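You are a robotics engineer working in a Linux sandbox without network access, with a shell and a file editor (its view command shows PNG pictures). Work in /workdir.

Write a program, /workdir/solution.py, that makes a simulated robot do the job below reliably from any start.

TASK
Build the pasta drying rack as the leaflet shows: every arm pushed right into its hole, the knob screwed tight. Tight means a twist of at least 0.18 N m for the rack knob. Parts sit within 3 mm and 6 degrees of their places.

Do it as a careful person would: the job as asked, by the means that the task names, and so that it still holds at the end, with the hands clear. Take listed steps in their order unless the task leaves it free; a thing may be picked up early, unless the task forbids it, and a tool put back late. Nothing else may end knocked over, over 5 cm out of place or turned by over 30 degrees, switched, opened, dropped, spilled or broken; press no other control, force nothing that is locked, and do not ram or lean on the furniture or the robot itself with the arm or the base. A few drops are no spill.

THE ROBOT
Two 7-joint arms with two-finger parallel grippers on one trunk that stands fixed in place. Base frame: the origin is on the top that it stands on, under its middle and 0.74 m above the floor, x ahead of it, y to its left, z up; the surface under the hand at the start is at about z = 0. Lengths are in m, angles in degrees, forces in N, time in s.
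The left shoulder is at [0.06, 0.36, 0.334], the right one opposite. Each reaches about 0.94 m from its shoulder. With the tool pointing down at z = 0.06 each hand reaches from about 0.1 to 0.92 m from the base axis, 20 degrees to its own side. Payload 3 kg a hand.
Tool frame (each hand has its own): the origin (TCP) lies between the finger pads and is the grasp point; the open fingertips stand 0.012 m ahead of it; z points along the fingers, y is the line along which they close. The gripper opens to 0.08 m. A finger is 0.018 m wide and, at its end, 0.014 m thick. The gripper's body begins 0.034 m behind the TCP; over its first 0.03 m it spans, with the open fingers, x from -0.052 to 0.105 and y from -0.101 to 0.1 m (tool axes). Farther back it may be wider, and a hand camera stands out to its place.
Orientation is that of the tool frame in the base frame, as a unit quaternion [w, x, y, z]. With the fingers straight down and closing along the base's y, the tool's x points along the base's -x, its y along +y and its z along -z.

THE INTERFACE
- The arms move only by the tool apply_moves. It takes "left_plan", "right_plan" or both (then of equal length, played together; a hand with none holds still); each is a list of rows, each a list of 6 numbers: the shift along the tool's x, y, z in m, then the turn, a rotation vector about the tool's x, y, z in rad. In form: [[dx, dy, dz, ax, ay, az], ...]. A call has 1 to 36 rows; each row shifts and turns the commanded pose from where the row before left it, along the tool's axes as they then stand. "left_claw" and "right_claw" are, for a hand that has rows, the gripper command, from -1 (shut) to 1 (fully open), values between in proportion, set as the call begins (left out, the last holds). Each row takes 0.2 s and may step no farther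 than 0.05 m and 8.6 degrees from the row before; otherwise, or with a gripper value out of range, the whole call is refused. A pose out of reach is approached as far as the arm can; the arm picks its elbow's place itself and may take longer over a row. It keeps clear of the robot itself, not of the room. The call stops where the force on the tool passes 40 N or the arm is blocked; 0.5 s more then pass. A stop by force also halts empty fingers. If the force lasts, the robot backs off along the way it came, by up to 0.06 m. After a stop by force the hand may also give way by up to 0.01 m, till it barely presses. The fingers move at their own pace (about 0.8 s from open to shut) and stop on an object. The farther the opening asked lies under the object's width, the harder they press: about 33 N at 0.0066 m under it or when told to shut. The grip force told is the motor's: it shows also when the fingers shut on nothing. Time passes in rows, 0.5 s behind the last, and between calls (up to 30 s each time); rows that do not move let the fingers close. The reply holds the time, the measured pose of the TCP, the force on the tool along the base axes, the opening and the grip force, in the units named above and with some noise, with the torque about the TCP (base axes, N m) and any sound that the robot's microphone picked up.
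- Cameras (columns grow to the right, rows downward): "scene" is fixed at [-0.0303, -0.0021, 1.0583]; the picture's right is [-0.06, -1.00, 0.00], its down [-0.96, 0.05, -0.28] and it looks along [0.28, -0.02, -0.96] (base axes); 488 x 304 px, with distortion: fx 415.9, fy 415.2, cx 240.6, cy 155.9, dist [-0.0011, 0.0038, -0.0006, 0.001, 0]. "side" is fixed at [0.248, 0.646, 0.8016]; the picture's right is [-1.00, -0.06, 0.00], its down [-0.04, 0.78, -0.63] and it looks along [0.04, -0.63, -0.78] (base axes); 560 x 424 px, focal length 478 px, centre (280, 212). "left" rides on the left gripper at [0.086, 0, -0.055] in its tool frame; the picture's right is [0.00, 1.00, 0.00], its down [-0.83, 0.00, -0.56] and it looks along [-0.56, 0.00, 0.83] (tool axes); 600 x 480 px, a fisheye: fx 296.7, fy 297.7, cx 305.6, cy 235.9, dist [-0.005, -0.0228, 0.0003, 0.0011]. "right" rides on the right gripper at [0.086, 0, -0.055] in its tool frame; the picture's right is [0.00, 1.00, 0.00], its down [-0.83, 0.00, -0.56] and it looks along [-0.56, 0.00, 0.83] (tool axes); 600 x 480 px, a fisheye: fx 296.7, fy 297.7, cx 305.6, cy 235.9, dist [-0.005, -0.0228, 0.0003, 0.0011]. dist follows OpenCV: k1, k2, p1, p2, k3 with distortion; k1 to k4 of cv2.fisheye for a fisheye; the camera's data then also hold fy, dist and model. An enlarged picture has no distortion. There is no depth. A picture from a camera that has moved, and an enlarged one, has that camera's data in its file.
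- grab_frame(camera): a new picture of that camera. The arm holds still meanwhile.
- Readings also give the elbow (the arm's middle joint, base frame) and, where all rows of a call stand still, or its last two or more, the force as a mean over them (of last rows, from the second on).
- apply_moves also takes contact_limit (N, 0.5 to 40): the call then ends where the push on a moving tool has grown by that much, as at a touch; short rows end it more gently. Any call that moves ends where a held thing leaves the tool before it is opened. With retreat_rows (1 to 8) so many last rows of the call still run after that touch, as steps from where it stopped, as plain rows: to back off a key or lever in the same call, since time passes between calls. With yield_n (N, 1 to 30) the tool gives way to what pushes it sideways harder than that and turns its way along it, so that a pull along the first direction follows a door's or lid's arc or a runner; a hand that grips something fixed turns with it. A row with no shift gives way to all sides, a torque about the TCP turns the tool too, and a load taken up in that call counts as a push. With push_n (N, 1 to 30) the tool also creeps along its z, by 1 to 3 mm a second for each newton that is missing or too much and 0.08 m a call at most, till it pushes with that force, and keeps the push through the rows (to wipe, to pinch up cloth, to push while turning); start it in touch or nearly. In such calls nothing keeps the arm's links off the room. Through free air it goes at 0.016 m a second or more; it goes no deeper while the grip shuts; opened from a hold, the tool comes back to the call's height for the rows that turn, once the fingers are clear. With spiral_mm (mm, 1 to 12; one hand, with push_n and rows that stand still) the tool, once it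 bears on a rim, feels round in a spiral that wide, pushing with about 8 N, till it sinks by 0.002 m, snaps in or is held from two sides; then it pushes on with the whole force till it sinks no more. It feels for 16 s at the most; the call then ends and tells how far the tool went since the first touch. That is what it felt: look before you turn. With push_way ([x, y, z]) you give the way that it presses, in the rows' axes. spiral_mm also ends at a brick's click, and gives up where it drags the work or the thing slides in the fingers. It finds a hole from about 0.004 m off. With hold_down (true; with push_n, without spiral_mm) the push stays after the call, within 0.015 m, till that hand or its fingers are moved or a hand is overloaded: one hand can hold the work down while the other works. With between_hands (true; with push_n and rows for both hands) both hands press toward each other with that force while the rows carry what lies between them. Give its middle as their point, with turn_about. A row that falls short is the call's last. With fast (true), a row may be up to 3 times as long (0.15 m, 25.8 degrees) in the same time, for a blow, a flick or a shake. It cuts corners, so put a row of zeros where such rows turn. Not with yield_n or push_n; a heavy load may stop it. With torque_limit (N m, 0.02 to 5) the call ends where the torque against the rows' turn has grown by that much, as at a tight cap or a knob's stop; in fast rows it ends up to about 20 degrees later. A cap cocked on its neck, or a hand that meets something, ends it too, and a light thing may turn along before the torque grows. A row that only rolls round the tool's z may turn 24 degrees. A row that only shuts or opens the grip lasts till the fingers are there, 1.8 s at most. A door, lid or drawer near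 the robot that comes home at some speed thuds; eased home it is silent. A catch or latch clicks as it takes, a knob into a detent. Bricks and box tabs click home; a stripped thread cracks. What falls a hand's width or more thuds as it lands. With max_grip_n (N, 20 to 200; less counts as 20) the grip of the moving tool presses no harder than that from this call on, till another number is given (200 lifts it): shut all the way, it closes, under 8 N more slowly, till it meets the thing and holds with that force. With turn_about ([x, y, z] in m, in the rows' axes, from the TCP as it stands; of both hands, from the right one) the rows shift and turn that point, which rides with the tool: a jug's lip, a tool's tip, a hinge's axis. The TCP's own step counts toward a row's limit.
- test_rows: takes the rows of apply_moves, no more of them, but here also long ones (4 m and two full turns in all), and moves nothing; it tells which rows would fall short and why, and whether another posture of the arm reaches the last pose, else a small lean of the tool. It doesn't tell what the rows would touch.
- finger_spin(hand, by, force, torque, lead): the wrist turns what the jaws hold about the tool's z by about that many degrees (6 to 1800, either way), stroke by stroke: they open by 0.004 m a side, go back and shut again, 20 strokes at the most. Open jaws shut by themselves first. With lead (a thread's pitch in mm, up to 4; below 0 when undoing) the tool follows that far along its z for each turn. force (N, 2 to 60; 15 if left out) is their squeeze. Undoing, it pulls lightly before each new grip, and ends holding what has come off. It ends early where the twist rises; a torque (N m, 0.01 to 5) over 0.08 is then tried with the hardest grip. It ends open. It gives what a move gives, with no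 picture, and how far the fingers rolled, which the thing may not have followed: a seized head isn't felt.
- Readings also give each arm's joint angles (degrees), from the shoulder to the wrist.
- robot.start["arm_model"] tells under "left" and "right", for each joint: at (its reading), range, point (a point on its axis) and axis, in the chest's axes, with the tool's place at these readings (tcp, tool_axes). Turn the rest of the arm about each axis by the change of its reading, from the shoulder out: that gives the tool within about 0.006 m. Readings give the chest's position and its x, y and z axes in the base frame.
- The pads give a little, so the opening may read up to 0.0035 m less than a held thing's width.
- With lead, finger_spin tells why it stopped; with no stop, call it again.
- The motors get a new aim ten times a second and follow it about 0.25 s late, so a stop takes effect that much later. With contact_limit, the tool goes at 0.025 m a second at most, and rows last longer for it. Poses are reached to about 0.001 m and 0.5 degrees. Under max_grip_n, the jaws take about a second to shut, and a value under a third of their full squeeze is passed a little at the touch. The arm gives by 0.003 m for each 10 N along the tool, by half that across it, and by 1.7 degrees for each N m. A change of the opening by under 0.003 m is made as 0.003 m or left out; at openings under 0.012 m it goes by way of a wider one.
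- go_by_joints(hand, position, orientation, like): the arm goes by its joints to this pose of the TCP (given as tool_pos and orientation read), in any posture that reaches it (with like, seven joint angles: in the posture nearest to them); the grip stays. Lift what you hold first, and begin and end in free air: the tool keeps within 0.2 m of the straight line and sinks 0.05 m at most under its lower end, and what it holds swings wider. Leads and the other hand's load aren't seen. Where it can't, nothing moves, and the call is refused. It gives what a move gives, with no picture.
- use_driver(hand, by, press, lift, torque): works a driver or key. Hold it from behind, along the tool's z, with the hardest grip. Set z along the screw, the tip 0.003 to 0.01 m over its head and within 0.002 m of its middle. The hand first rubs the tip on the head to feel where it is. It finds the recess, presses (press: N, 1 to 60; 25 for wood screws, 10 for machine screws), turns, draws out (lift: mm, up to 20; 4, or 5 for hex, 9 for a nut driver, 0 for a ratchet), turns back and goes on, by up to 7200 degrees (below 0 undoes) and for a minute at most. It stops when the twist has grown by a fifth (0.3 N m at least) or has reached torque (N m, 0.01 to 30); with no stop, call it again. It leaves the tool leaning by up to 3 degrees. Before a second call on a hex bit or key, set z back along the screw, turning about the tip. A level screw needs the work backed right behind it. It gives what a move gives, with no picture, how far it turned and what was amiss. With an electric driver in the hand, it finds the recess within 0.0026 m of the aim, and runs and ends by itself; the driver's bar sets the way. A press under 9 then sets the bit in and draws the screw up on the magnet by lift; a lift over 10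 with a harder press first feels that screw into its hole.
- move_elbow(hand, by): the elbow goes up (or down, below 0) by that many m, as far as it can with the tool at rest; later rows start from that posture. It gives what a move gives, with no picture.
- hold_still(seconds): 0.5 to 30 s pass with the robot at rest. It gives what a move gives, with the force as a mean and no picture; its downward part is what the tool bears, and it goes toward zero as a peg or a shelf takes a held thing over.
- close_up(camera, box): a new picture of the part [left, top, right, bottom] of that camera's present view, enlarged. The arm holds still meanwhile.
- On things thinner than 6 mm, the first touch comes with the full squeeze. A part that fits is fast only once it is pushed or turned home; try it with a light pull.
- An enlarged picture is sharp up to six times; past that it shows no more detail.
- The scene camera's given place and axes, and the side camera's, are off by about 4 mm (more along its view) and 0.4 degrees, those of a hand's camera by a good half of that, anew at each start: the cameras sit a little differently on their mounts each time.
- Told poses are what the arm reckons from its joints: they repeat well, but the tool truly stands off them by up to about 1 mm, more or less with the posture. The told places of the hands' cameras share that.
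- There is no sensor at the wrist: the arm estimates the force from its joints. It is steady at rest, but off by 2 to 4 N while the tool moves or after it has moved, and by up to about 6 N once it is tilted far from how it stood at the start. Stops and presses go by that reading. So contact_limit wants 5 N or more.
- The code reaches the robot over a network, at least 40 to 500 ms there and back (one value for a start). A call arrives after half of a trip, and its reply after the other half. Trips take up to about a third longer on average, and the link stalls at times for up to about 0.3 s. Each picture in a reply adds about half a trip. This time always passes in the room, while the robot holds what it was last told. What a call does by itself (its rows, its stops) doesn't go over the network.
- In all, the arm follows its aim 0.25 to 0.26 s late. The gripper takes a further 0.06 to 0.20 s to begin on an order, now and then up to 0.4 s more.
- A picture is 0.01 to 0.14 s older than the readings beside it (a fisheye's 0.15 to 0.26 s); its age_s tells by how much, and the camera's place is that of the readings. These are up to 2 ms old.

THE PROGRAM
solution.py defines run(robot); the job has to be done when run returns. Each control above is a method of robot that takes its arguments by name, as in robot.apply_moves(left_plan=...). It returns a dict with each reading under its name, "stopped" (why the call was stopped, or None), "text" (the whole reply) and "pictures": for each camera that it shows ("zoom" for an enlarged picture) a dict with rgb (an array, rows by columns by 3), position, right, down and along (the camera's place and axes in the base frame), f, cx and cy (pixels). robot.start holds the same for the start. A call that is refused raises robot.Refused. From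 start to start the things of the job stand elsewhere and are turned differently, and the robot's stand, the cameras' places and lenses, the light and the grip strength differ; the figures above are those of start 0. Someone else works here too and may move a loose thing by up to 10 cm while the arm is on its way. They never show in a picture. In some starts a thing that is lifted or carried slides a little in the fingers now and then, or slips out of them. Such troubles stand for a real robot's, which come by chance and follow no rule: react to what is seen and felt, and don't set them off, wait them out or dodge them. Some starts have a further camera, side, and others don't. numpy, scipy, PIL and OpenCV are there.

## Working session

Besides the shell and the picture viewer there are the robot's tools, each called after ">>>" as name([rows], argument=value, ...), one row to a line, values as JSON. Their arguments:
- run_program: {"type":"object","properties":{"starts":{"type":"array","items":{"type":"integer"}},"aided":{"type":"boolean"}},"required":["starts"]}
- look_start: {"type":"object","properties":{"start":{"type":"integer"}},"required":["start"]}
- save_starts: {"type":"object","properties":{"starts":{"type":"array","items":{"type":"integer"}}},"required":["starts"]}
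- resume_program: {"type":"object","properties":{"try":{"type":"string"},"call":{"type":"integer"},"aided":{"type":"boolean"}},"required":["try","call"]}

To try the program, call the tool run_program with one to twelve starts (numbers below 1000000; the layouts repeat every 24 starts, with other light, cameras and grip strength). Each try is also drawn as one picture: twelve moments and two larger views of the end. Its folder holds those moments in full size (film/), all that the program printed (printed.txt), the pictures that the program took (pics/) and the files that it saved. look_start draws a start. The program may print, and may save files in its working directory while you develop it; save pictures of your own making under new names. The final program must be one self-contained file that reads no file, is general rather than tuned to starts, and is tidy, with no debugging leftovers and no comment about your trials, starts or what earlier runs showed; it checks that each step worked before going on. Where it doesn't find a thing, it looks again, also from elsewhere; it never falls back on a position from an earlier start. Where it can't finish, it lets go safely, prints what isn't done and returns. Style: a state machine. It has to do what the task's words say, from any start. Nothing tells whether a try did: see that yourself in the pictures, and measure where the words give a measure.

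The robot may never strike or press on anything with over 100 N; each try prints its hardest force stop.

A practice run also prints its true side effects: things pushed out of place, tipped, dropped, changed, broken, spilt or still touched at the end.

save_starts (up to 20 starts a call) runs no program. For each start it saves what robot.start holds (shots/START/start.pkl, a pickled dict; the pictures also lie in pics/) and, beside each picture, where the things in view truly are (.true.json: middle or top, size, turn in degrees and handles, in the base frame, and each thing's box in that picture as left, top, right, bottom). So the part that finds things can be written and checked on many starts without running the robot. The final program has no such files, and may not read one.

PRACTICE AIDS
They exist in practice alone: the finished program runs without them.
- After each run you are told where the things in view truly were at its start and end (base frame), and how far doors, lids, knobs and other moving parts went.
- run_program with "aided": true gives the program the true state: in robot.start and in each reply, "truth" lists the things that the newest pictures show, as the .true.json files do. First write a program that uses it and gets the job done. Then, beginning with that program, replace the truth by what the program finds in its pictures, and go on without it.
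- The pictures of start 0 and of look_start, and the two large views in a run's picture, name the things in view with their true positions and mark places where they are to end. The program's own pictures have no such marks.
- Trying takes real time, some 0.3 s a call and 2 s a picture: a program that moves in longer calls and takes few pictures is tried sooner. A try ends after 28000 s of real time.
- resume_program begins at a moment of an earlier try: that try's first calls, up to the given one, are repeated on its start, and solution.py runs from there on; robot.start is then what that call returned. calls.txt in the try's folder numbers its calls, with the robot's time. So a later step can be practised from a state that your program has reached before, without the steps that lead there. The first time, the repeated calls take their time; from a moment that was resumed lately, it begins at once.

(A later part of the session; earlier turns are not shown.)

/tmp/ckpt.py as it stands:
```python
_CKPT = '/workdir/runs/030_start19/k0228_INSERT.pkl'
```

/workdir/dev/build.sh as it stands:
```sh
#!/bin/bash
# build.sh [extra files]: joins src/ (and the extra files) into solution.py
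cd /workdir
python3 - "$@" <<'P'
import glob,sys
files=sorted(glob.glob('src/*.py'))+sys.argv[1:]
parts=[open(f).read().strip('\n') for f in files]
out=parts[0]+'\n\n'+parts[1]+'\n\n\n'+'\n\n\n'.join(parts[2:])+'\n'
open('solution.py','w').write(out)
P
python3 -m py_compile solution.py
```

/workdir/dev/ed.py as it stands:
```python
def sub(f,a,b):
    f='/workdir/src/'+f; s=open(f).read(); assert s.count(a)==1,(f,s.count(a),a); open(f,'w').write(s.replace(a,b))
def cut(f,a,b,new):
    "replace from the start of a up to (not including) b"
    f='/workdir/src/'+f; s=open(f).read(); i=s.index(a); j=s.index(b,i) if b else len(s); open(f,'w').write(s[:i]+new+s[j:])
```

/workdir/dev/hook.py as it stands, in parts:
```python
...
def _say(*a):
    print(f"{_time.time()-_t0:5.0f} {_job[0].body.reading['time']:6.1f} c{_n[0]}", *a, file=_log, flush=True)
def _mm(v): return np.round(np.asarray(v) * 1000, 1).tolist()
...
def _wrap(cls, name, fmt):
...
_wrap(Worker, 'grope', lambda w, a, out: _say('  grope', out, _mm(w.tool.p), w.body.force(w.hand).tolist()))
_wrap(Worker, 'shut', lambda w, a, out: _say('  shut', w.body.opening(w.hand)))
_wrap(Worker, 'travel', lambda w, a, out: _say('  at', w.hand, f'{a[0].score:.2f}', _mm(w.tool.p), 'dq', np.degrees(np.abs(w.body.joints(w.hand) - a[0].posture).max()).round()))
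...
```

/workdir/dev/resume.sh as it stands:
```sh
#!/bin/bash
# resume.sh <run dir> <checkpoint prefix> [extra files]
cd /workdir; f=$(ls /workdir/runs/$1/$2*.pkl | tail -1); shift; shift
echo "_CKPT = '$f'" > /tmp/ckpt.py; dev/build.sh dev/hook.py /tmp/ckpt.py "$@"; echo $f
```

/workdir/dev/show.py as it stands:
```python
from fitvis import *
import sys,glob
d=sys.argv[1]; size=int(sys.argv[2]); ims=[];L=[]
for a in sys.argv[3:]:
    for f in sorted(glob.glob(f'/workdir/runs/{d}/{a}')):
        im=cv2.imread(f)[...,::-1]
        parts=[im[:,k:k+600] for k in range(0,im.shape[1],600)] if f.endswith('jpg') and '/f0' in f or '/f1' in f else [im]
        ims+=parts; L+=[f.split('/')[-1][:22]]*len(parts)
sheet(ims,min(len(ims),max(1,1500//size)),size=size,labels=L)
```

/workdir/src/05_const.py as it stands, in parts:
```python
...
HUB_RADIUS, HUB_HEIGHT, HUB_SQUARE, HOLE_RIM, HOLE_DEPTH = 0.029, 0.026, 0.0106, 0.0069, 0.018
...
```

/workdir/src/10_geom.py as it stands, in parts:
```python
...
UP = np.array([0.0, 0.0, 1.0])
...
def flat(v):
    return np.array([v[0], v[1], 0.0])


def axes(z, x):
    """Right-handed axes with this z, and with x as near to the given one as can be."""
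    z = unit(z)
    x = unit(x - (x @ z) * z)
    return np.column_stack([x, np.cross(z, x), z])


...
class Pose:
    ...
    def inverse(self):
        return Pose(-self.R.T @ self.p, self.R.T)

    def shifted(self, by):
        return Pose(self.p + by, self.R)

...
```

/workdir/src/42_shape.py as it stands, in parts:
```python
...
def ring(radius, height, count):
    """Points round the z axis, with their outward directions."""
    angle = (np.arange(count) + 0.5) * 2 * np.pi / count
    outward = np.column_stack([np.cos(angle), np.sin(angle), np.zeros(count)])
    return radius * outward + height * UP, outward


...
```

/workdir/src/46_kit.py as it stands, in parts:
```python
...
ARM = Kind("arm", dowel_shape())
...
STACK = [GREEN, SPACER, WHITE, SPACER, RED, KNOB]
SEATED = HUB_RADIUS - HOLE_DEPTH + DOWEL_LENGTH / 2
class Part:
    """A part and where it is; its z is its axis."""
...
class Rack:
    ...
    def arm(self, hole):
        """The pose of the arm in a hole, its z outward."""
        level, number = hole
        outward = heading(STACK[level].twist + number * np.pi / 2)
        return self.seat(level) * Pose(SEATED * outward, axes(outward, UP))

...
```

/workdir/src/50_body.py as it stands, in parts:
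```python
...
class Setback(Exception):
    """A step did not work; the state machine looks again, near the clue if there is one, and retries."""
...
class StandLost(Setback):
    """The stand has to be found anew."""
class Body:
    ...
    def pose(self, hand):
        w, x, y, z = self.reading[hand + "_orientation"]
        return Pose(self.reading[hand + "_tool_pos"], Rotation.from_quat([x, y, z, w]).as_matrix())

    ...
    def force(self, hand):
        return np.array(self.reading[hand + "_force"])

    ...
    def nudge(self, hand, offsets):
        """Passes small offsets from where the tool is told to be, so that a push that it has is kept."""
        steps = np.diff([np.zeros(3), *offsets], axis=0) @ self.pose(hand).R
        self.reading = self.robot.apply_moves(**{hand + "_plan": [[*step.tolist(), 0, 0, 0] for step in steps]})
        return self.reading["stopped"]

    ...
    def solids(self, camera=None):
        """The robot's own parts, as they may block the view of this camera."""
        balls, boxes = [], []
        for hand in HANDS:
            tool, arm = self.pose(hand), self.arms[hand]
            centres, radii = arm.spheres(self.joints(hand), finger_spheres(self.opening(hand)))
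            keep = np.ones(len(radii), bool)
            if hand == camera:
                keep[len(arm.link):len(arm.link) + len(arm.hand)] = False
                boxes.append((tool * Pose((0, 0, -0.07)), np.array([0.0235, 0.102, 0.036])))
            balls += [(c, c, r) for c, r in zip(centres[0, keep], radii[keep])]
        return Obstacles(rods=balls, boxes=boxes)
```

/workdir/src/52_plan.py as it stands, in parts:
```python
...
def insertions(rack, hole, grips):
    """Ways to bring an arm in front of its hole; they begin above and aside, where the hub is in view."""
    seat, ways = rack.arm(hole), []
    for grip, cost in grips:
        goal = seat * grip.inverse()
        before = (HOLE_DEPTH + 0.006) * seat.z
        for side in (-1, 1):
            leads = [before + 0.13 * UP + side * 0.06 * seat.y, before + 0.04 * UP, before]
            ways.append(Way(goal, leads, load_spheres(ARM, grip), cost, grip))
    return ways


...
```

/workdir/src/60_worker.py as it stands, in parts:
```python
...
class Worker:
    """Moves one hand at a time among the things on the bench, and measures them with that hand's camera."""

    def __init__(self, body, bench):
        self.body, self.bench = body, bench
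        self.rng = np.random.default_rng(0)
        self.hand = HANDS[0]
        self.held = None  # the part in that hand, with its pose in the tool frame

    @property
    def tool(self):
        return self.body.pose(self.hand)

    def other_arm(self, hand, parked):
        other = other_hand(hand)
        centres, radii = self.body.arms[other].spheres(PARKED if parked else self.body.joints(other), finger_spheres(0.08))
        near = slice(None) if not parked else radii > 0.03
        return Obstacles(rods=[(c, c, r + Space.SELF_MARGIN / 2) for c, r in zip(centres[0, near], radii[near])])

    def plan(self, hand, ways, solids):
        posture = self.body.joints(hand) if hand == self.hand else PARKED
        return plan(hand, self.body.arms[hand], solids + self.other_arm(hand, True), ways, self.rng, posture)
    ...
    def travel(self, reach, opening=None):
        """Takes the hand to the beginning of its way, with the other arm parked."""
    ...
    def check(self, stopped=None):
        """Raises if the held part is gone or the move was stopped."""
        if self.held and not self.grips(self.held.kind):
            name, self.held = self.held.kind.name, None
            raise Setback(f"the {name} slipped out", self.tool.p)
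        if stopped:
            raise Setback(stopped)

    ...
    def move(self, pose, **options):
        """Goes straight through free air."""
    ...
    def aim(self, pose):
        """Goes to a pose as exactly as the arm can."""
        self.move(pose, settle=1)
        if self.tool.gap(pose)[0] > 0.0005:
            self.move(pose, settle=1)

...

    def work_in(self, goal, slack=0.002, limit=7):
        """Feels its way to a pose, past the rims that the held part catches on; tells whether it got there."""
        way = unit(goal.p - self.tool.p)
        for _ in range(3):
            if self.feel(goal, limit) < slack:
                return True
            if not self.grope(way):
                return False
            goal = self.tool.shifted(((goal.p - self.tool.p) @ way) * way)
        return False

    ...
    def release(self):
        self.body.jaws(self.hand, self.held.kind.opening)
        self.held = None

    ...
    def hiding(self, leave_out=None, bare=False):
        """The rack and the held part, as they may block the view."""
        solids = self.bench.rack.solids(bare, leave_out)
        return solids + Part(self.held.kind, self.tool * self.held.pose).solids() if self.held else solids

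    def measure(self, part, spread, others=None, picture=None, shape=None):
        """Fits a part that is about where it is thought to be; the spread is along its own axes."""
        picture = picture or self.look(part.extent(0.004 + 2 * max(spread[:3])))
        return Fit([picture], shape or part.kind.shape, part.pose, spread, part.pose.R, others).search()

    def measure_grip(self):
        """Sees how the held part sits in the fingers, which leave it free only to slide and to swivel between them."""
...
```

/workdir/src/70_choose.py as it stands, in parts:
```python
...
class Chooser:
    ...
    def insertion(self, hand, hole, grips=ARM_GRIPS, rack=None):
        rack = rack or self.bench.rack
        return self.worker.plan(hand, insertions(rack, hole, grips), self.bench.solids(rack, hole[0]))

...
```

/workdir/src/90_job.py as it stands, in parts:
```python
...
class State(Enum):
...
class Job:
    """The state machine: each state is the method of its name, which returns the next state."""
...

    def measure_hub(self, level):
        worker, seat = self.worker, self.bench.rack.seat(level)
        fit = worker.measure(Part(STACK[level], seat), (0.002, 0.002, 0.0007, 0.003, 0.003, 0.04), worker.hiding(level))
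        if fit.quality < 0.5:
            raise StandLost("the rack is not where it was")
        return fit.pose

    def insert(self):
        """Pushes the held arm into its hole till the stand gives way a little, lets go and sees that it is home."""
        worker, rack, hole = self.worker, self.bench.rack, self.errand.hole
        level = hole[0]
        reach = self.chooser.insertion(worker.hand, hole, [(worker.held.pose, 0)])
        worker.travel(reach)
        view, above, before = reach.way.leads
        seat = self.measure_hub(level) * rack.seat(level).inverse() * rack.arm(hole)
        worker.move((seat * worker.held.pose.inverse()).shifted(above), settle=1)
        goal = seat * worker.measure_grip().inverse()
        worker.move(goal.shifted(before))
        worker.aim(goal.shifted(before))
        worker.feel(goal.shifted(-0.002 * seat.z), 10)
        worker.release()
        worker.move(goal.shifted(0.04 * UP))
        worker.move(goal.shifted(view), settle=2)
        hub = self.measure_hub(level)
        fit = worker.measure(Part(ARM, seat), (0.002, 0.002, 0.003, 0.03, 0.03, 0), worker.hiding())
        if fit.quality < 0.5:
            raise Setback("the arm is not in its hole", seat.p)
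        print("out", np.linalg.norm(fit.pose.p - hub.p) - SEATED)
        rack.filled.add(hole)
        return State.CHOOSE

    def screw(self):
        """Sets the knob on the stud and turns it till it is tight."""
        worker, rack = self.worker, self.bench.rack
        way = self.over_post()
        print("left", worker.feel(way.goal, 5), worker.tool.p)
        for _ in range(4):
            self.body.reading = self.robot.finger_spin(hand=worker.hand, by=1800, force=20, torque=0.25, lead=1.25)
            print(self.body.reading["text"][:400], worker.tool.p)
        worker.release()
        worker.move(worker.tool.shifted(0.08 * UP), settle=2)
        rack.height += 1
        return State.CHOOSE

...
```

View /workdir/dev/v.png

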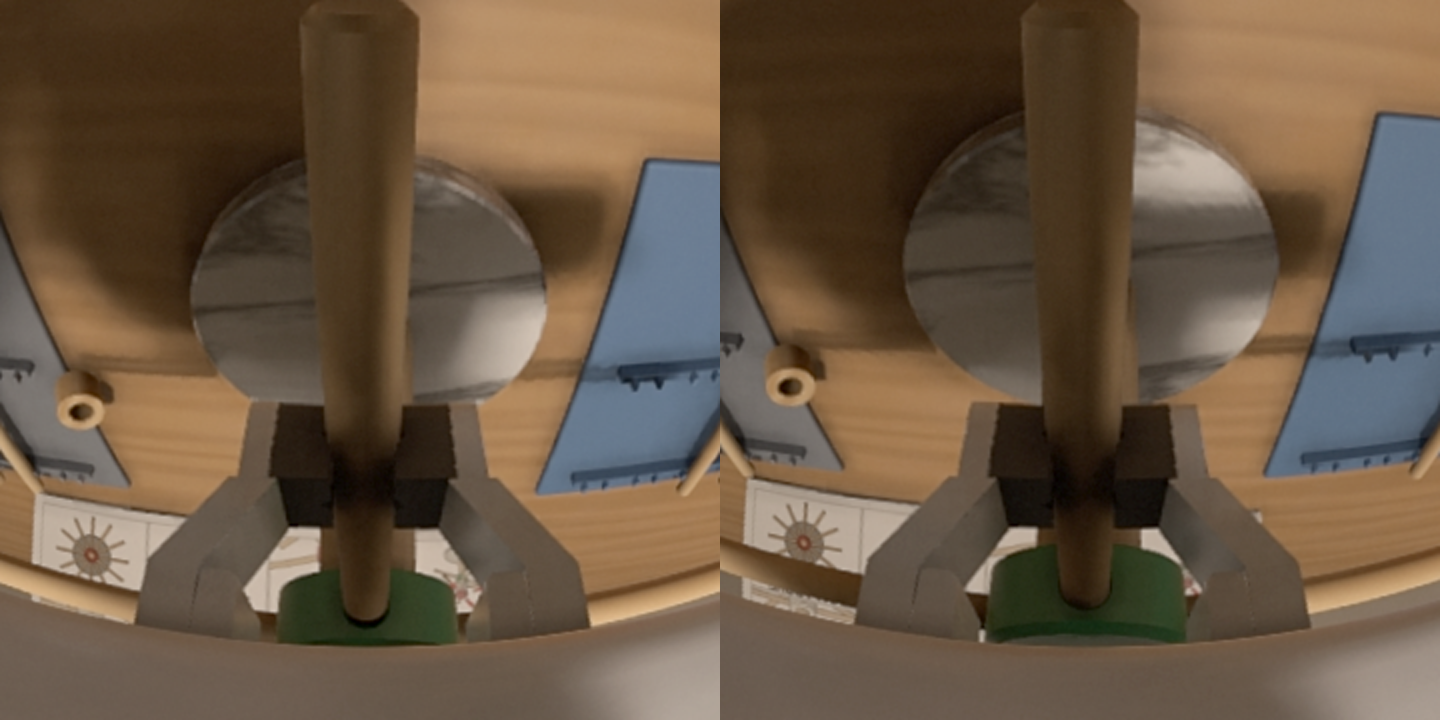

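```bash
cd /workdir && cat src/20_arm.py src/30_space.py; cat runs/031_start19/pics/277_zoom.json
```

```text
# ---------------------------------------------------------------- arm model


def _hand_spheres():
    """Spheres (x, y, z, radius) round the gripper's body, its camera and the last link, in the tool frame."""
    out = [(0, y, z, 0.028) for y in np.linspace(-0.077, 0.077, 7) for z in (-0.058, -0.085)]
    out += [(0, y, -0.107, 0.02) for y in (-0.085, -0.055, 0.055, 0.085)]
    out += [(-0.035, 0, z, 0.024) for z in (-0.054, -0.07)]
    out += [(0.09, 0, -0.064, 0.022), (0.062, 0, -0.076, 0.012), (0.04, 0, -0.085, 0.012)]
    out += [(0, 0, z, 0.047) for z in (-0.125, -0.155)]
    out += [(0.048 * a, 0.048 * b, -0.13, 0.028) for a in (-1, 1) for b in (-1, 1)]
    return np.array(out)


def finger_spheres(opening):
    w = opening / 2
    return np.array([(x, s * (w + y), z, r) for s in (-1, 1) for x in (-0.003, 0.003)
                     for y, z, r in ((0.007, 0.004, 0.008), (0.012, -0.008, 0.008), (0.019, -0.023, 0.01))])


class ArmModel:
    """Forward and inverse kinematics of one arm, and spheres that cover its links."""

    def __init__(self, data, chest):
        self.at = np.radians(data["at"])
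        self.low, self.high = np.radians(data["range"]).T
        self.points = chest(data["point"])
        self.axes = unit(np.array(data["axis"]) @ chest.R.T)
        tool = chest.R @ np.array(data["tool_axes"]).T
        self.tool = Pose(chest(data["tcp"]), axes(tool[:, 2], tool[:, 0]))
        self.shoulder = self.points[1]
        self.cross = np.array([np.cross(np.eye(3), a) for a in self.axes])
        self.easy = np.radians([0, -20, 0, 135, 0, 60, 0])
        self._cover_links()

    def _cover_links(self):
        shoulder, upper, elbow, wrist = self.points[1:5]
        a2, a4 = self.axes[[1, 3]]
        a6 = -np.sign(shoulder[1]) * self.axes[5]
        fore = self.axes[4] * np.sign(self.axes[4] @ (wrist - elbow))
        foot = flat(shoulder)
        links = [
            [(foot + (-x, 0, 0.03), r) for x, r in ((0.0, 0.078), (0.06, 0.1))] + [(foot + 0.08 * UP, 0.07)]
            + [(foot + z * UP, 0.062) for z in (0.12, 0.16, 0.2, 0.25)],
            [(shoulder + s * a2, 0.066) for s in (-0.066, 0, 0.066)],
            [(shoulder + t * (upper - shoulder), 0.064) for t in (0.25, 0.45)],
            [(shoulder + t * (upper - shoulder), 0.064) for t in (0.62, 0.8)]
            + [(elbow + s * a4, 0.064) for s in (-0.05, 0.05)],
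            [(wrist - t * fore, 0.064) for t in (0.32, 0.26)],
            [(wrist - 0.2 * fore, 0.06), (wrist - 0.18 * fore + 0.05 * a6, 0.05), (wrist + 0.072 * a6, 0.058)]
            + [(wrist - t * fore + 0.085 * a6, 0.04) for t in (0.06, 0.115)],
            [(wrist, 0.058)] + [(self.tool((0, 0, z)), 0.054) for z in (-0.2, -0.25)],
        ]
        self.link = np.array([i for i, spheres in enumerate(links) for _ in spheres])
        self.centres = np.array([c for spheres in links for c, _ in spheres])
        self.radii = np.array([r for spheres in links for _, r in spheres])
        self.hand = _hand_spheres()
        self.foot = Obstacles(rods=[(c, c, r) for c, r in links[0] + [(shoulder, 0.07)]])

    def frames(self, q):
        """Turn and shift of each link (the foot first) from the model's own posture, for rows of joint angles."""
        q = np.atleast_2d(q) - self.at
        R = np.empty((len(q), 8, 3, 3))
        t = np.zeros((len(q), 8, 3))
        R[:, 0] = np.eye(3)
        for i, K in enumerate(self.cross):
            turn = np.eye(3) + np.sin(q[:, i, None, None]) * K + (1 - np.cos(q[:, i, None, None])) * (K @ K)
            R[:, i + 1] = R[:, i] @ turn
            t[:, i + 1] = t[:, i] + (R[:, i] - R[:, i + 1]) @ self.points[i]
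        return R, t

    def forward(self, q):
        R, t = self.frames(q)
        return Pose(t[0, 7] + R[0, 7] @ self.tool.p, R[0, 7] @ self.tool.R)

    def spheres(self, q, extra):
        """Centres and radii of the links' spheres, the hand's, and the extra ones given in the tool frame."""
        R, t = self.frames(q)
        riding = np.vstack([self.hand, extra])
        links = np.einsum("nkij,kj->nki", R[:, self.link], self.centres) + t[:, self.link]
        hand = self.tool(riding[:, :3]) @ R[:, 7].transpose(0, 2, 1) + t[:, 7, None]
        return np.concatenate([links, hand], 1), np.concatenate([self.radii, riding[:, 3]])

    def solve(self, pose, seeds, rounds=40):
        """Joint angles that reach the pose from each seed by least motion, and which of them got there."""
        q = np.atleast_2d(seeds).copy()
        low, high = self.low + 0.03, self.high - 0.03
        for _ in range(rounds):
            R, t = self.frames(q)
            tcp = t[:, 7] + R[:, 7] @ self.tool.p
            error = np.hstack([pose.p - tcp, 0.25 * rotvec(pose.R @ (R[:, 7] @ self.tool.R).transpose(0, 2, 1))])
            size = np.linalg.norm(error, axis=1)
            if size.max() < 1e-4:
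                break
            spin = np.einsum("nkij,kj->nki", R[:, :7], self.axes)
            lever = tcp[:, None] - np.einsum("nkij,kj->nki", R[:, :7], self.points) - t[:, :7]
            J = np.concatenate([np.cross(spin, lever), 0.25 * spin], 2)
            error *= np.minimum(1, 0.1 / (size + 1e-9))[:, None]
            for _ in range(2):
                step = (J @ np.linalg.solve(J.transpose(0, 2, 1) @ J + 2e-4 * np.eye(6), error[..., None]))[..., 0]
                J[((q <= low) & (step < 0)) | ((q >= high) & (step > 0))] = 0
            q = np.clip(q + step, low, high)
        return q, size < 5e-4

    def seeds(self, points, rng):
        """For each point, a random posture that is turned roughly toward it."""
        q = self.easy + rng.normal(size=(len(points), 7)) * [0.5, 0.4, 0.6, 0.2, 0.6, 0.3, 0]
        away = points - self.shoulder
        q[:, 0] += np.arctan2(away[:, 1], away[:, 0]) * self.axes[0, 2] * rng.uniform(0.3, 1, len(q))
        q[:, 6] = rng.uniform(self.low[6], self.high[6], len(q))
        return np.clip(q, self.low + 0.1, self.high - 0.1)

    def follow(self, R, points, seeds):
        """Joint paths (way, step, joint) along rows of points at fixed orientations, and which of them hold."""
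        q, reached = self.solve(Pose(points[:, 0], R), seeds)
        path = [q]
        for k in range(1, points.shape[1]):
            q, there = self.solve(Pose(points[:, k], R), q, 6)
            reached &= there & (np.abs(q - path[-1]).max(1) < 0.4)
            path.append(q)
        return np.stack(path, 1), reached

    def strain(self, q):
        """How awkward each posture is: twisted links, a straight wrist, or joints near their limits."""
        slack = np.minimum(q - self.low, self.high - q).min(-1)
        twist = 0.06 * q[..., 2] ** 2 + 0.04 * q[..., 4] ** 2
        return twist + 1.5 * np.maximum(0.3 - slack, 0) + 0.3 * np.maximum(0.4 - q[..., 5], 0)
# ---------------------------------------------------------------- obstacles and paths


class Obstacles:
    """Solids to keep clear of: rods (capsules), upright drums, boxes and the far sides of planes."""

    def __init__(self, rods=(), drums=(), boxes=(), planes=()):
        self.rods, self.drums, self.boxes, self.planes = list(rods), list(drums), list(boxes), list(planes)

    def __add__(self, other):
        return Obstacles(self.rods + other.rods, self.drums + other.drums,
                         self.boxes + other.boxes, self.planes + other.planes)

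    def distance(self, points):
        """Distance from each point to the nearest solid."""
        shape, points = points.shape[:-1], points.reshape(-1, 3)
        best = np.full(len(points), 1.0)
        if self.rods:
            start, end, radius = (np.array(column) for column in zip(*self.rods))
            span = end - start
            length2 = (span ** 2).sum(1) + 1e-12
            ahead = points @ span.T - (start * span).sum(1)
            share = np.clip(ahead / length2, 0, 1)
            apart2 = (points ** 2).sum(1)[:, None] - 2 * points @ start.T + (start ** 2).sum(1)
            best = (np.sqrt(np.maximum(apart2 - 2 * share * ahead + share ** 2 * length2, 0)) - radius).min(1)
        for pose, radius, half in self.drums:
            local = (points - pose.p) @ pose.R
            best = np.minimum(best, _outside(np.column_stack([np.hypot(*local.T[:2]) - radius, abs(local[:, 2]) - half])))
        for pose, half in self.boxes:
            best = np.minimum(best, _outside(abs((points - pose.p) @ pose.R) - half))
        for normal, level in self.planes:
            best = np.minimum(best, points @ normal - level)
        return best.reshape(shape)

    def blocks(self, points, eye):
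        """Which of the points a solid hides from the eye."""
        left = np.linalg.norm(eye - points, axis=1)
        way = (eye - points) / left[:, None]
        gone, hidden = np.full(len(points), 0.002), np.zeros(len(points), bool)
        while (open_ := ~hidden & (gone < left - 0.012)).any():
            gap = self.distance(points[open_] + way[open_] * gone[open_, None])
            hidden[open_] = gap < 0
            gone[open_] += np.maximum(gap, 0.003)
        return hidden


def _outside(excess):
    return np.linalg.norm(np.maximum(excess, 0), axis=1) + np.minimum(excess.max(1), 0)


# The robot's camera pole: its foot, its clamp, the pole and its head.
POLE = Obstacles(drums=[(Pose(0.03 * UP), 0.052, 0.03)], boxes=[(Pose(0.09 * UP), np.array([0.08, 0.03, 0.04]))],
                 rods=[(0.1 * UP, np.array([-0.16, 0, 0.8]), 0.028), ((-0.12, 0, 0.85), (-0.12, 0, 0.85), 0.09)])


class Space:
    """Tells how freely one arm stands among the obstacles, and finds joint paths through them."""

    LINK_MARGIN, SELF_MARGIN = 0.012, 0.03

    def __init__(self, arm, obstacles, extra=np.zeros((0, 4))):
        self.arm, self.obstacles, self.extra = arm, obstacles, extra
        count = len(arm.link)
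        link = np.concatenate([arm.link, np.full(len(arm.hand) + len(extra), 7)])
        self.moving = link > 1
        self.margin = np.where(np.arange(len(link)) < count, self.LINK_MARGIN, 0.0)
        self.pairs = np.nonzero(((link[:, None] >= 5) & (link[None] <= 2))
                                | ((link[:, None] == 7) & (link[None] <= 4)))

    def clearance(self, q):
        """Least gap of each posture to the obstacles and to the arm itself."""
        centres, radii = self.arm.spheres(q, self.extra)
        outer = self.obstacles.distance(centres[:, self.moving]) - (radii + self.margin)[self.moving]
        a, b = self.pairs
        inner = np.linalg.norm(centres[:, a] - centres[:, b], axis=2) - radii[a] - radii[b]
        return np.minimum(outer.min(1), inner.min(1) - self.SELF_MARGIN)

    def passable(self, a, b, gap):
        """Whether the straight joint move keeps the gap, or near its ends as much as they have."""
        count = int(np.abs(b - a) @ [0.6, 0.6, 0.5, 0.5, 0.3, 0.3, 0.12] / 0.012) + 2
        path = np.linspace(a, b, count)
        clear = self.clearance(path)
        travelled = 0.002 * np.arange(count)
        needed = np.minimum(gap, np.minimum(clear[0] + travelled, clear[-1] + travelled[::-1]) - 0.003)
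        return bool((clear >= needed).all())

    def route(self, start, goal, rng, gap=0.02, rounds=150):
        """Postures to pass on the way to the goal (the last of them), or None."""
        if self.passable(start, goal, gap):
            return [goal]
        trees = ([[start]], [[goal]])
        for branches in trees:
            end = branches[0][0]
            here = self.arm.forward(end)
            for height in (0.06, 0.14, max(0.2, SAFE_HEIGHT - here.p[2])):
                raised, reached = self.arm.solve(here.shifted(height * UP), branches[-1][-1])
                if not reached[0] or not self.passable(branches[-1][-1], raised[0], gap):
                    break
                branches.append(branches[-1] + [raised[0]])
        if self.passable(trees[0][-1][-1], trees[1][-1][-1], gap):
            return self._shortened(trees[0][-1] + trees[1][-1][::-1], gap)
        for k in range(rounds):
            middle = (start + goal) / 2 if k % 3 else self.arm.easy
            samples = np.clip(middle + rng.normal(size=(12, 7)) * 0.25 * (1 + k / 30), self.arm.low + 0.1, self.arm.high - 0.1)
            clear = self.clearance(samples)
            if clear.max() < gap + 0.01:
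                continue
            sample, joined = samples[np.argmax(clear)], []
            for branches in trees:
                near = sorted(branches, key=lambda path: np.linalg.norm(path[-1] - sample))[:2]
                path = next((path + [sample] for path in near if self.passable(path[-1], sample, gap)), None)
                if path:
                    branches.append(path)
                    joined.append(path)
            if len(joined) == 2:
                return self._shortened(joined[0] + joined[1][-2::-1], gap)
        return None

    def _shortened(self, path, gap):
        out, at = [], 0
        while at < len(path) - 1:
            at = next((k for k in range(len(path) - 1, at + 1, -1) if self.passable(path[at], path[k], gap)), at + 1)
            out.append(path[at])
        return out
{"position": [0.0957, -0.0179, 0.2609], "right": [0.002, 1.0, -0.003], "down": [0.8265, -0.0, 0.5629], "along": [0.5629, -0.0036, -0.8265], "f": 307.2, "cx": 321.2, "cy": 258.0, "age_s": 0.218}
```

```bash
cd /workdir && ./py - <<'P'
from ed import *
sub('60_worker.py','''    def work_in(self''','''    def wriggle(self, shift, radius=0.001):
        """Goes on by a shift in a narrow helix, so that a tip that meets a rim slips past it."""
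        circles = np.tile(ring(radius, 0, 8)[0], (2, 1)) @ axes(shift, self.tool.y).T
        helix = circles + np.linspace(0, 1, len(circles))[:, None] * shift
        self.check(self.body.nudge(self.hand, [*helix, shift, shift]))

    def work_in(self''')
P
cat > /tmp/t1.py <<'P'
def _insert(self):
    worker, rack, hole = self.worker, self.bench.rack, self.errand.hole
    level = hole[0]
    reach = self.chooser.insertion(worker.hand, hole, [(worker.held.pose, 0)])
    worker.travel(reach)
    view, above, before = reach.way.leads
    hub = self.measure_hub(level)
    seat = hub * rack.seat(level).inverse() * rack.arm(hole)
    worker.move((seat * worker.held.pose.inverse()).shifted(above), settle=1)
    goal = seat * worker.measure_grip().inverse()
    _say('goal', _mm(goal.p), _mm(seat.p), seat.z)
    def win():
        return worker.measure(Part(STACK[level], hub), (0.004, 0.004, 0.0005, 0.003, 0.003, 0.02), worker.hiding(level))
    for off in [(0,0),(0.002,0),(-0.002,0),(0,0.002),(0,-0.002),(0.003,0),(0,0.003),(0,-0.003),(0.0045,0),(0,0)]:
        worker.aim(goal.shifted(0.021*seat.z + off[0]*seat.y + off[1]*UP))
        f0 = self.body.force(worker.hand)
        a = win()
        worker.wriggle(-0.009*seat.z)
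        f1 = self.body.force(worker.hand)
        b = win()
        _say('OFF', off, 'moved', _mm((b.pose.p-a.pose.p) @ seat.R), 'dF', ((f1-f0) @ seat.R).round(1), 'sd', _mm(np.sqrt(np.diag(b.covariance))[:3]))
        worker.move(worker.tool.shifted(0.012*seat.z), pace=0.002)
        worker.measure_grip()
        goal = seat * worker.held.pose.inverse()
    return State.END
Job.insert = _insert
P
dev/resume.sh 030_start19 k0228 /tmp/t1.py
```

```text
/workdir/runs/030_start19/k0228_INSERT.pkl
```

>>> resume_program(try="030_start19", call=228)

```text
start 19: the program ran to its end; ended at 482 s after 77 calls; force stops 0; side effects: rack arm1 is still touched; picture: runs/032_start19/film.png
truly, at the start (base frame, m): pasta rack stand middle [0.29, -0.016, 0.141], turned -179.0 degrees; green rack hub middle [0.146, 0.134, 0.013], turned 118.0 degrees; rack arm middle [0.39, 0.34, 0.024], turned 0.0 degrees; rack arm middle [0.396, -0.234, 0.024], turned 2.0 degrees; rack arm middle [0.39, 0.3, 0.024], turned 0.0 degrees; rack arm middle [0.397, -0.273, 0.024], turned 2.0 degrees; rack spacer middle [0.251, -0.23, 0.019], turned -111.0 degrees; white rack hub middle [0.248, 0.33, 0.021], turned -60.0 degrees; rack arm middle [0.39, 0.26, 0.024], turned 0.0 degrees; rack arm middle [0.398, -0.313, 0.024], turned 2.0 degrees; rack arm middle [0.39, 0.22, 0.024], turned 0.0 degrees; rack arm middle [0.4, -0.353, 0.024], turned 2.0 degrees; rack spacer middle [0.361, -0.192, 0.016], turned 17.0 degrees; red rack hub middle [0.248, 0.24, 0.021], turned -30.0 degrees; rack arm middle [0.39, 0.18, 0.024], turned 0.0 degrees; rack arm middle [0.401, -0.393, 0.024], turned 2.0 degrees
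truly, at the end (base frame, m): pasta rack stand middle [0.291, -0.014, 0.141], turned 179.0 degrees; green rack hub middle [0.291, -0.014, 0.163], turned 94.0 degrees; rack arm middle [0.39, 0.34, 0.024], turned 0.0 degrees; rack arm middle [0.181, -0.016, 0.162], turned 0.0 degrees; rack arm middle [0.39, 0.3, 0.024], turned 0.0 degrees; rack arm middle [0.397, -0.274, 0.024], turned 2.0 degrees; rack spacer middle [0.498, 0.467, 0.011], turned -6.0 degrees; white rack hub middle [0.248, 0.33, 0.021], turned -60.0 degrees; rack arm middle [0.39, 0.26, 0.024], turned 0.0 degrees; rack arm middle [0.398, -0.314, 0.024], turned 2.0 degrees; rack arm middle [0.39, 0.22, 0.024], turned 0.0 degrees; rack arm middle [0.4, -0.354, 0.024], turned 2.0 degrees; rack spacer middle [0.361, -0.192, 0.016], turned 17.0 degrees; red rack hub middle [0.248, 0.24, 0.021], turned -30.0 degrees; rack arm middle [0.298, -0.101, 0.16], turned -85.0 degrees; rack arm middle [0.401, -0.394, 0.024], turned 2.0 degrees
```

```bash
cd /workdir && grep -v grip runs/032_start19/log.txt | cut -c14-170; ./py dev/show.py 032_start19 480 'f024[0-9]_measure.jpg' 'f029[0-9]_measure.jpg'
```

```text
c233   at right 0.52 [181.0, 42.3, 297.7] dq 2.0
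c234   fit measure q0.83 s0.89 p[290.7, -17.0, 162.9] d[0.5, -0.2, -0.0] [0.0, -0.0, -0.6] yaw0.2 
c236 goal [205.1, -17.2, 166.6] [204.7, -17.2, 162.9] [-9.99995278e-01 -3.06769546e-03 -1.83347552e-04]
c239   fit measure q0.78 s0.27 p[291.0, -16.7, 162.8] d[0.4, 0.3, -0.1] [-0.0, -0.0, 0.3] yaw0.5 
c241   fit measure q0.82 s0.27 p[290.7, -17.0, 162.9] d[0.0, 0.0, -0.1] [-0.0, 0.0, 2.0] yaw2.2 
c241 OFF (0, 0) moved [0.0, -0.2, 0.3] dF [-0.6  0.4 -0.2] sd [0.5, 0.1, 0.2]
c246   fit measure q0.88 s0.22 p[290.6, -16.9, 163.2] d[-0.1, 0.1, 0.2] [-0.0, 0.0, 2.3] yaw2.5 
c248   fit measure q0.79 s0.21 p[295.0, -16.4, 163.3] d[4.3, 0.5, 0.4] [0.0, 0.0, -0.5] yaw-0.3 
c248 OFF (0.002, 0) moved [0.2, 0.5, -4.3] dF [-0.5 -0.8  8.5] sd [0.8, 0.1, 0.3]
c253   fit measure q0.87 s0.18 p[291.3, -16.1, 163.0] d[0.6, 0.8, 0.1] [0.0, 0.0, -0.3] yaw-0.1 
c255   fit measure q0.68 s0.22 p[290.9, -16.0, 163.0] d[0.2, 1.0, 0.0] [0.0, 0.0, 0.3] yaw0.5 
c255 OFF (-0.002, 0) moved [-0.1, 0.2, 0.4] dF [ 0.4 -0.3 -1.3] sd [0.5, 0.1, 0.2]
c260   fit measure q0.75 s0.21 p[291.0, -15.7, 162.9] d[0.3, 1.3, -0.1] [0.0, 0.0, 2.6] yaw2.7 
c262   fit measure q0.73 s0.24 p[291.7, -15.7, 163.2] d[1.0, 1.3, 0.3] [0.0, 0.0, 0.4] yaw0.6 
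c262 OFF (0, 0.002) moved [0.4, -0.1, -0.7] dF [-1.6  1.2 -0. ] sd [0.5, 0.1, 0.3]
c267   fit measure q0.76 s0.17 p[290.7, -15.7, 162.9] d[-0.0, 1.3, -0.0] [-0.0, 0.0, 1.0] yaw1.2 
c269   fit measure q0.72 s0.17 p[298.1, -15.0, 163.3] d[7.4, 1.9, 0.4] [-0.0, 0.0, -0.7] yaw-0.6 
c269 OFF (0, -0.002) moved [0.4, 0.6, -7.4] dF [ 0.8 -1.  10.7] sd [1.0, 0.2, 0.4]
c274   fit measure q0.91 s0.18 p[291.7, -15.4, 162.9] d[1.0, 1.6, -0.0] [0.0, -0.0, -0.7] yaw-0.5 
c276   fit measure q0.63 s0.21 p[291.1, -15.3, 163.1] d[0.4, 1.7, 0.1] [0.0, 0.0, -2.0] yaw-1.8 
c276 OFF (0.003, 0) moved [0.2, 0.1, 0.6] dF [-1.7  0.2  0.6] sd [0.7, 0.1, 0.3]
c280   fit measure q0.83 s0.22 p[290.7, -15.2, 163.1] d[0.1, 1.8, 0.1] [0.0, -0.0, -2.4] yaw-2.2 
c282   fit measure q0.62 s0.19 p[296.1, -15.4, 163.3] d[5.4, 1.6, 0.4] [-0.0, 0.0, -0.6] yaw-0.4 
c282 OFF (0, 0.003) moved [0.3, -0.2, -5.4] dF [-0.2  0.1  7.6] sd [0.9, 0.1, 0.4]
c287   fit measure q0.90 s0.16 p[291.8, -15.5, 163.0] d[1.1, 1.5, 0.0] [0.0, 0.0, -0.0] yaw0.2 
c289   fit measure q0.67 s0.16 p[297.3, -15.7, 163.4] d[6.6, 1.3, 0.4] [-0.0, 0.0, -0.8] yaw-0.6 
c289 OFF (0, -0.003) moved [0.4, -0.2, -5.4] dF [2.2 2.6 8.3] sd [1.0, 0.2, 0.4]
c294   fit measure q0.93 s0.15 p[292.0, -15.2, 162.9] d[1.3, 1.7, -0.0] [0.0, 0.0, -0.8] yaw-0.6 
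c296   fit measure q0.56 s0.15 p[295.1, -15.1, 163.1] d[4.4, 1.8, 0.2] [-0.0, 0.0, -0.0] yaw0.2 
c296 OFF (0.0045, 0) moved [0.2, 0.1, -3.2] dF [-0.   1.8  7.1] sd [1.0, 0.2, 0.5]
c301   fit measure q0.83 s0.15 p[291.4, -14.6, 163.0] d[0.7, 2.4, 0.0] [0.0, 0.0, 0.2] yaw0.4 
c303   fit measure q0.69 s0.17 p[291.8, -14.8, 162.9] d[1.1, 2.1, -0.1] [0.0, -0.0, 0.0] yaw0.2 
c303 OFF (0, 0) moved [-0.1, -0.2, -0.3] dF [ 0.2 -1.1  0.4] sd [0.7, 0.1, 0.4]
```

View /workdir/dev/v.png

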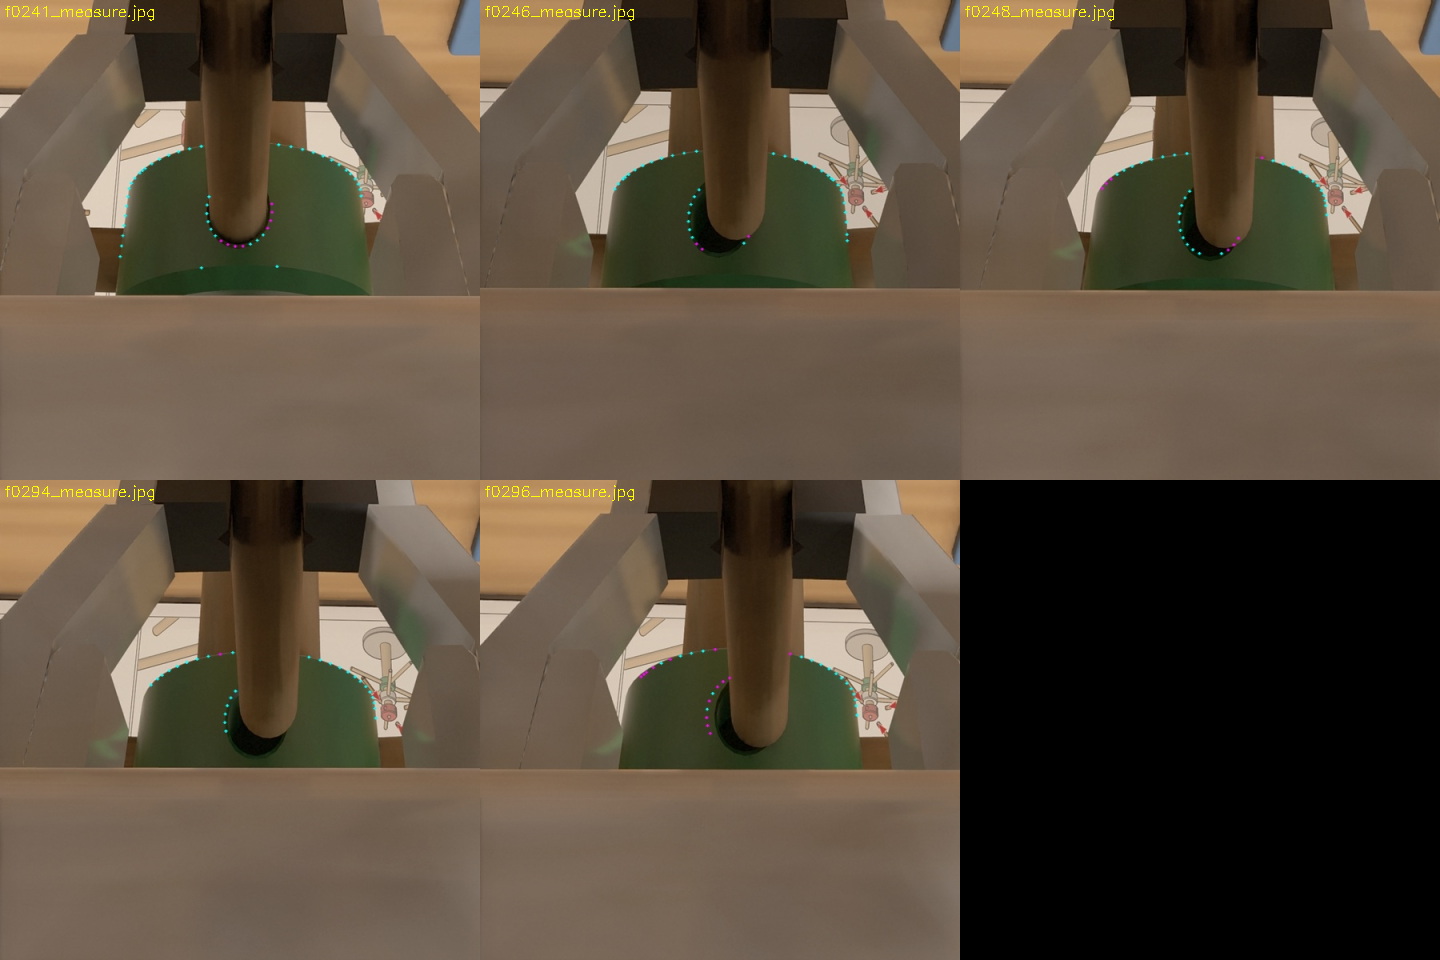

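```bash
cd /workdir && ./py - <<'P'
from ed import *
cut('60_worker.py','    def wriggle(self','    def work_in(self','''    def wriggle(self, aside, ahead):
        """Steps aside and goes ahead in a narrow helix, so that a tip that grazes a rim slips past it."""
        circles = np.tile(ring(0.0006, 0, 7)[0], (2, 1)) @ axes(ahead, self.tool.y).T
        helix = circles + np.linspace(0, 1, len(circles))[:, None] * ahead
        self.check(self.body.nudge(self.hand, aside + np.array([np.zeros(3), *helix, ahead, ahead])))

    def press_on(self, way, free):
        """Goes on in tiny steps till the force has grown over the one felt in free air."""
        for _ in range(5):
            if (free - self.force) @ way > 3.5:
                break
            self.check(self.body.nudge(self.hand, [0.0007 * way] * 2))

''')
sub('60_worker.py','''    def other_arm(self''','''    @property
    def force(self):
        return self.body.force(self.hand)

    def other_arm(self''')
sub('50_body.py','np.array([0.0235, 0.102, 0.036])','np.array([0.0235, 0.102, 0.0335])')
sub('52_plan.py','before = (HOLE_DEPTH + 0.006) * seat.z','before = (HOLE_DEPTH + 0.004) * seat.z')
cut('90_job.py','    def measure_hub(self','    def screw(self','''    def measure_hub(self, level):
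        """Sees where a hub on the post is, and with it the rack, which a push may have shifted."""
        worker, rack = self.worker, self.bench.rack
        seat = rack.seat(level)
        fit = worker.measure(Part(STACK[level], seat), (0.002, 0.002, 0.0007, 0.003, 0.003, 0.04), worker.hiding(level))
        if fit.quality < 0.5:
            raise StandLost("the rack is not where it was")
        rack.pose = rack.pose.shifted(flat(fit.pose.p - seat.p))
        return fit.pose

    def peep(self, level, hub):
        """Sees a hub through the gap between the fingers; where too little of it shows, it is taken to have stayed."""
        fit = self.worker.measure(Part(STACK[level], hub), (0.003, 0.003, 0.0004, 0.003, 0.003, 0.03), self.worker.hiding(level))
        return fit.pose if fit.quality > 0.5 and fit.seen > 0.12 else hub

    def enter(self, hole, hub):
        """Puts the held arm's tip into the hole, and tells whether it went in rather than pushed the rack away."""
        worker, rack, level = self.worker, self.bench.rack, hole[0]
        inward, free = -rack.arm(hole).z, worker.force
        hub = self.peep(level, hub)
        mouth = (hub * rack.seat(level).inverse() * rack.arm(hole))((HOLE_DEPTH - ARM.half) * UP)
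        way = mouth - (worker.tool * worker.held.pose)(-ARM.half * UP)
        worker.wriggle(way - (way @ inward) * inward, (way @ inward + 0.006) * inward)
        return (free - worker.force) @ inward < 3.5 and (self.peep(level, hub).p - hub.p) @ inward < 0.0025

    def insert(self):
        """Brings the held arm before its hole, pushes it in till the rack pushes back, and sees that it stays."""
        worker, rack, hole = self.worker, self.bench.rack, self.errand.hole
        reach = self.chooser.insertion(worker.hand, hole, [(worker.held.pose, 0)])
        worker.travel(reach)
        view, above, before = reach.way.leads
        hub = self.measure_hub(hole[0])
        seat = rack.arm(hole).shifted((hub.p - rack.arm(hole).p)[2] * UP)
        worker.move((seat * worker.held.pose.inverse()).shifted(above), settle=1)
        for _ in range(3):
            goal = seat * worker.measure_grip().inverse()
            worker.aim(goal.shifted(before))
            if self.enter(hole, hub):
                break
            worker.move(goal.shifted(before), pace=0.002)
        else:
            worker.move(goal.shifted(above))
            raise Setback("the arm doesn't find its hole")
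        free = worker.force
        worker.move(goal.shifted(0.001 * seat.z), pace=0.003, settle=2)
        worker.press_on(-seat.z, free)
        worker.release()
        worker.move(goal.shifted(0.04 * UP))
        worker.move(goal.shifted(view), settle=2)
        hub = self.measure_hub(hole[0])
        fit = worker.measure(Part(ARM, seat), (0.003, 0.003, 0.003, 0.04, 0.04, 0), worker.hiding())
        if fit.quality < 0.5:
            raise Setback("the arm is not in its hole", seat.p)
        print("out", round(1000 * (np.linalg.norm(fit.pose.p - hub.p) - SEATED), 1))
        rack.filled.add(hole)
        return State.CHOOSE

''')
P
python3 - <<'P'
s=open('/workdir/dev/hook.py').read()
s=s.replace("_wrap(Worker, 'shut'","""_wrap(Job, 'enter', lambda j, a, out: _say('  enter', out, 'F', j.worker.force.tolist()))
_wrap(Worker, 'press_on', lambda w, a, out: _say('  pressed', round((a[1] - w.force) @ a[0], 1)))
_wrap(Worker, 'shut'""")
open('/workdir/dev/hook.py','w').write(s)
P
dev/resume.sh 030_start19 k0228
```

```text
/workdir/runs/030_start19/k0228_INSERT.pkl
```

>>> resume_program(try="030_start19", call=228)

```text
start 19: the program ran to its end; ended at 582 s after 137 calls; force stops 0; side effects: rack arm4 is still touched; picture: runs/033_start19/film.png
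truly, at the start (base frame, m): pasta rack stand middle [0.29, -0.016, 0.141], turned -179.0 degrees; green rack hub middle [0.146, 0.134, 0.013], turned 118.0 degrees; rack arm middle [0.39, 0.34, 0.024], turned 0.0 degrees; rack arm middle [0.396, -0.234, 0.024], turned 2.0 degrees; rack arm middle [0.39, 0.3, 0.024], turned 0.0 degrees; rack arm middle [0.397, -0.273, 0.024], turned 2.0 degrees; rack spacer middle [0.251, -0.23, 0.019], turned -111.0 degrees; white rack hub middle [0.248, 0.33, 0.021], turned -60.0 degrees; rack arm middle [0.39, 0.26, 0.024], turned 0.0 degrees; rack arm middle [0.398, -0.313, 0.024], turned 2.0 degrees; rack arm middle [0.39, 0.22, 0.024], turned 0.0 degrees; rack arm middle [0.4, -0.353, 0.024], turned 2.0 degrees; rack spacer middle [0.361, -0.192, 0.016], turned 17.0 degrees; red rack hub middle [0.248, 0.24, 0.021], turned -30.0 degrees; rack arm middle [0.39, 0.18, 0.024], turned 0.0 degrees; rack arm middle [0.401, -0.393, 0.024], turned 2.0 degrees
truly, at the end (base frame, m): pasta rack stand middle [0.29, -0.016, 0.141], turned -179.0 degrees; green rack hub middle [0.289, -0.016, 0.163], turned 91.0 degrees; rack arm middle [0.39, 0.34, 0.024], turned 0.0 degrees; rack arm middle [0.202, -0.018, 0.16], turned 1.0 degrees; rack arm middle [0.39, 0.3, 0.024], turned 0.0 degrees; rack arm middle [0.334, -0.091, 0.205], turned 121.0 degrees; rack spacer middle [0.498, 0.467, 0.011], turned -6.0 degrees; white rack hub middle [0.29, -0.016, 0.212], turned -59.0 degrees; rack arm middle [0.287, 0.106, 0.341], turned -59.0 degrees; rack arm middle [0.399, -0.314, 0.024], turned 2.0 degrees; rack arm middle [0.376, -0.015, 0.159], turned -179.0 degrees; rack arm middle [0.4, -0.354, 0.024], turned 2.0 degrees; rack spacer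 middle [0.289, -0.017, 0.187], turned 23.0 degrees; red rack hub middle [0.248, 0.24, 0.021], turned -30.0 degrees; rack arm middle [0.291, -0.103, 0.159], turned -89.0 degrees; rack arm middle [0.401, -0.394, 0.024], turned 2.0 degrees
out 1.5
out 1.2
out 2.8
the rack is not where it was
```

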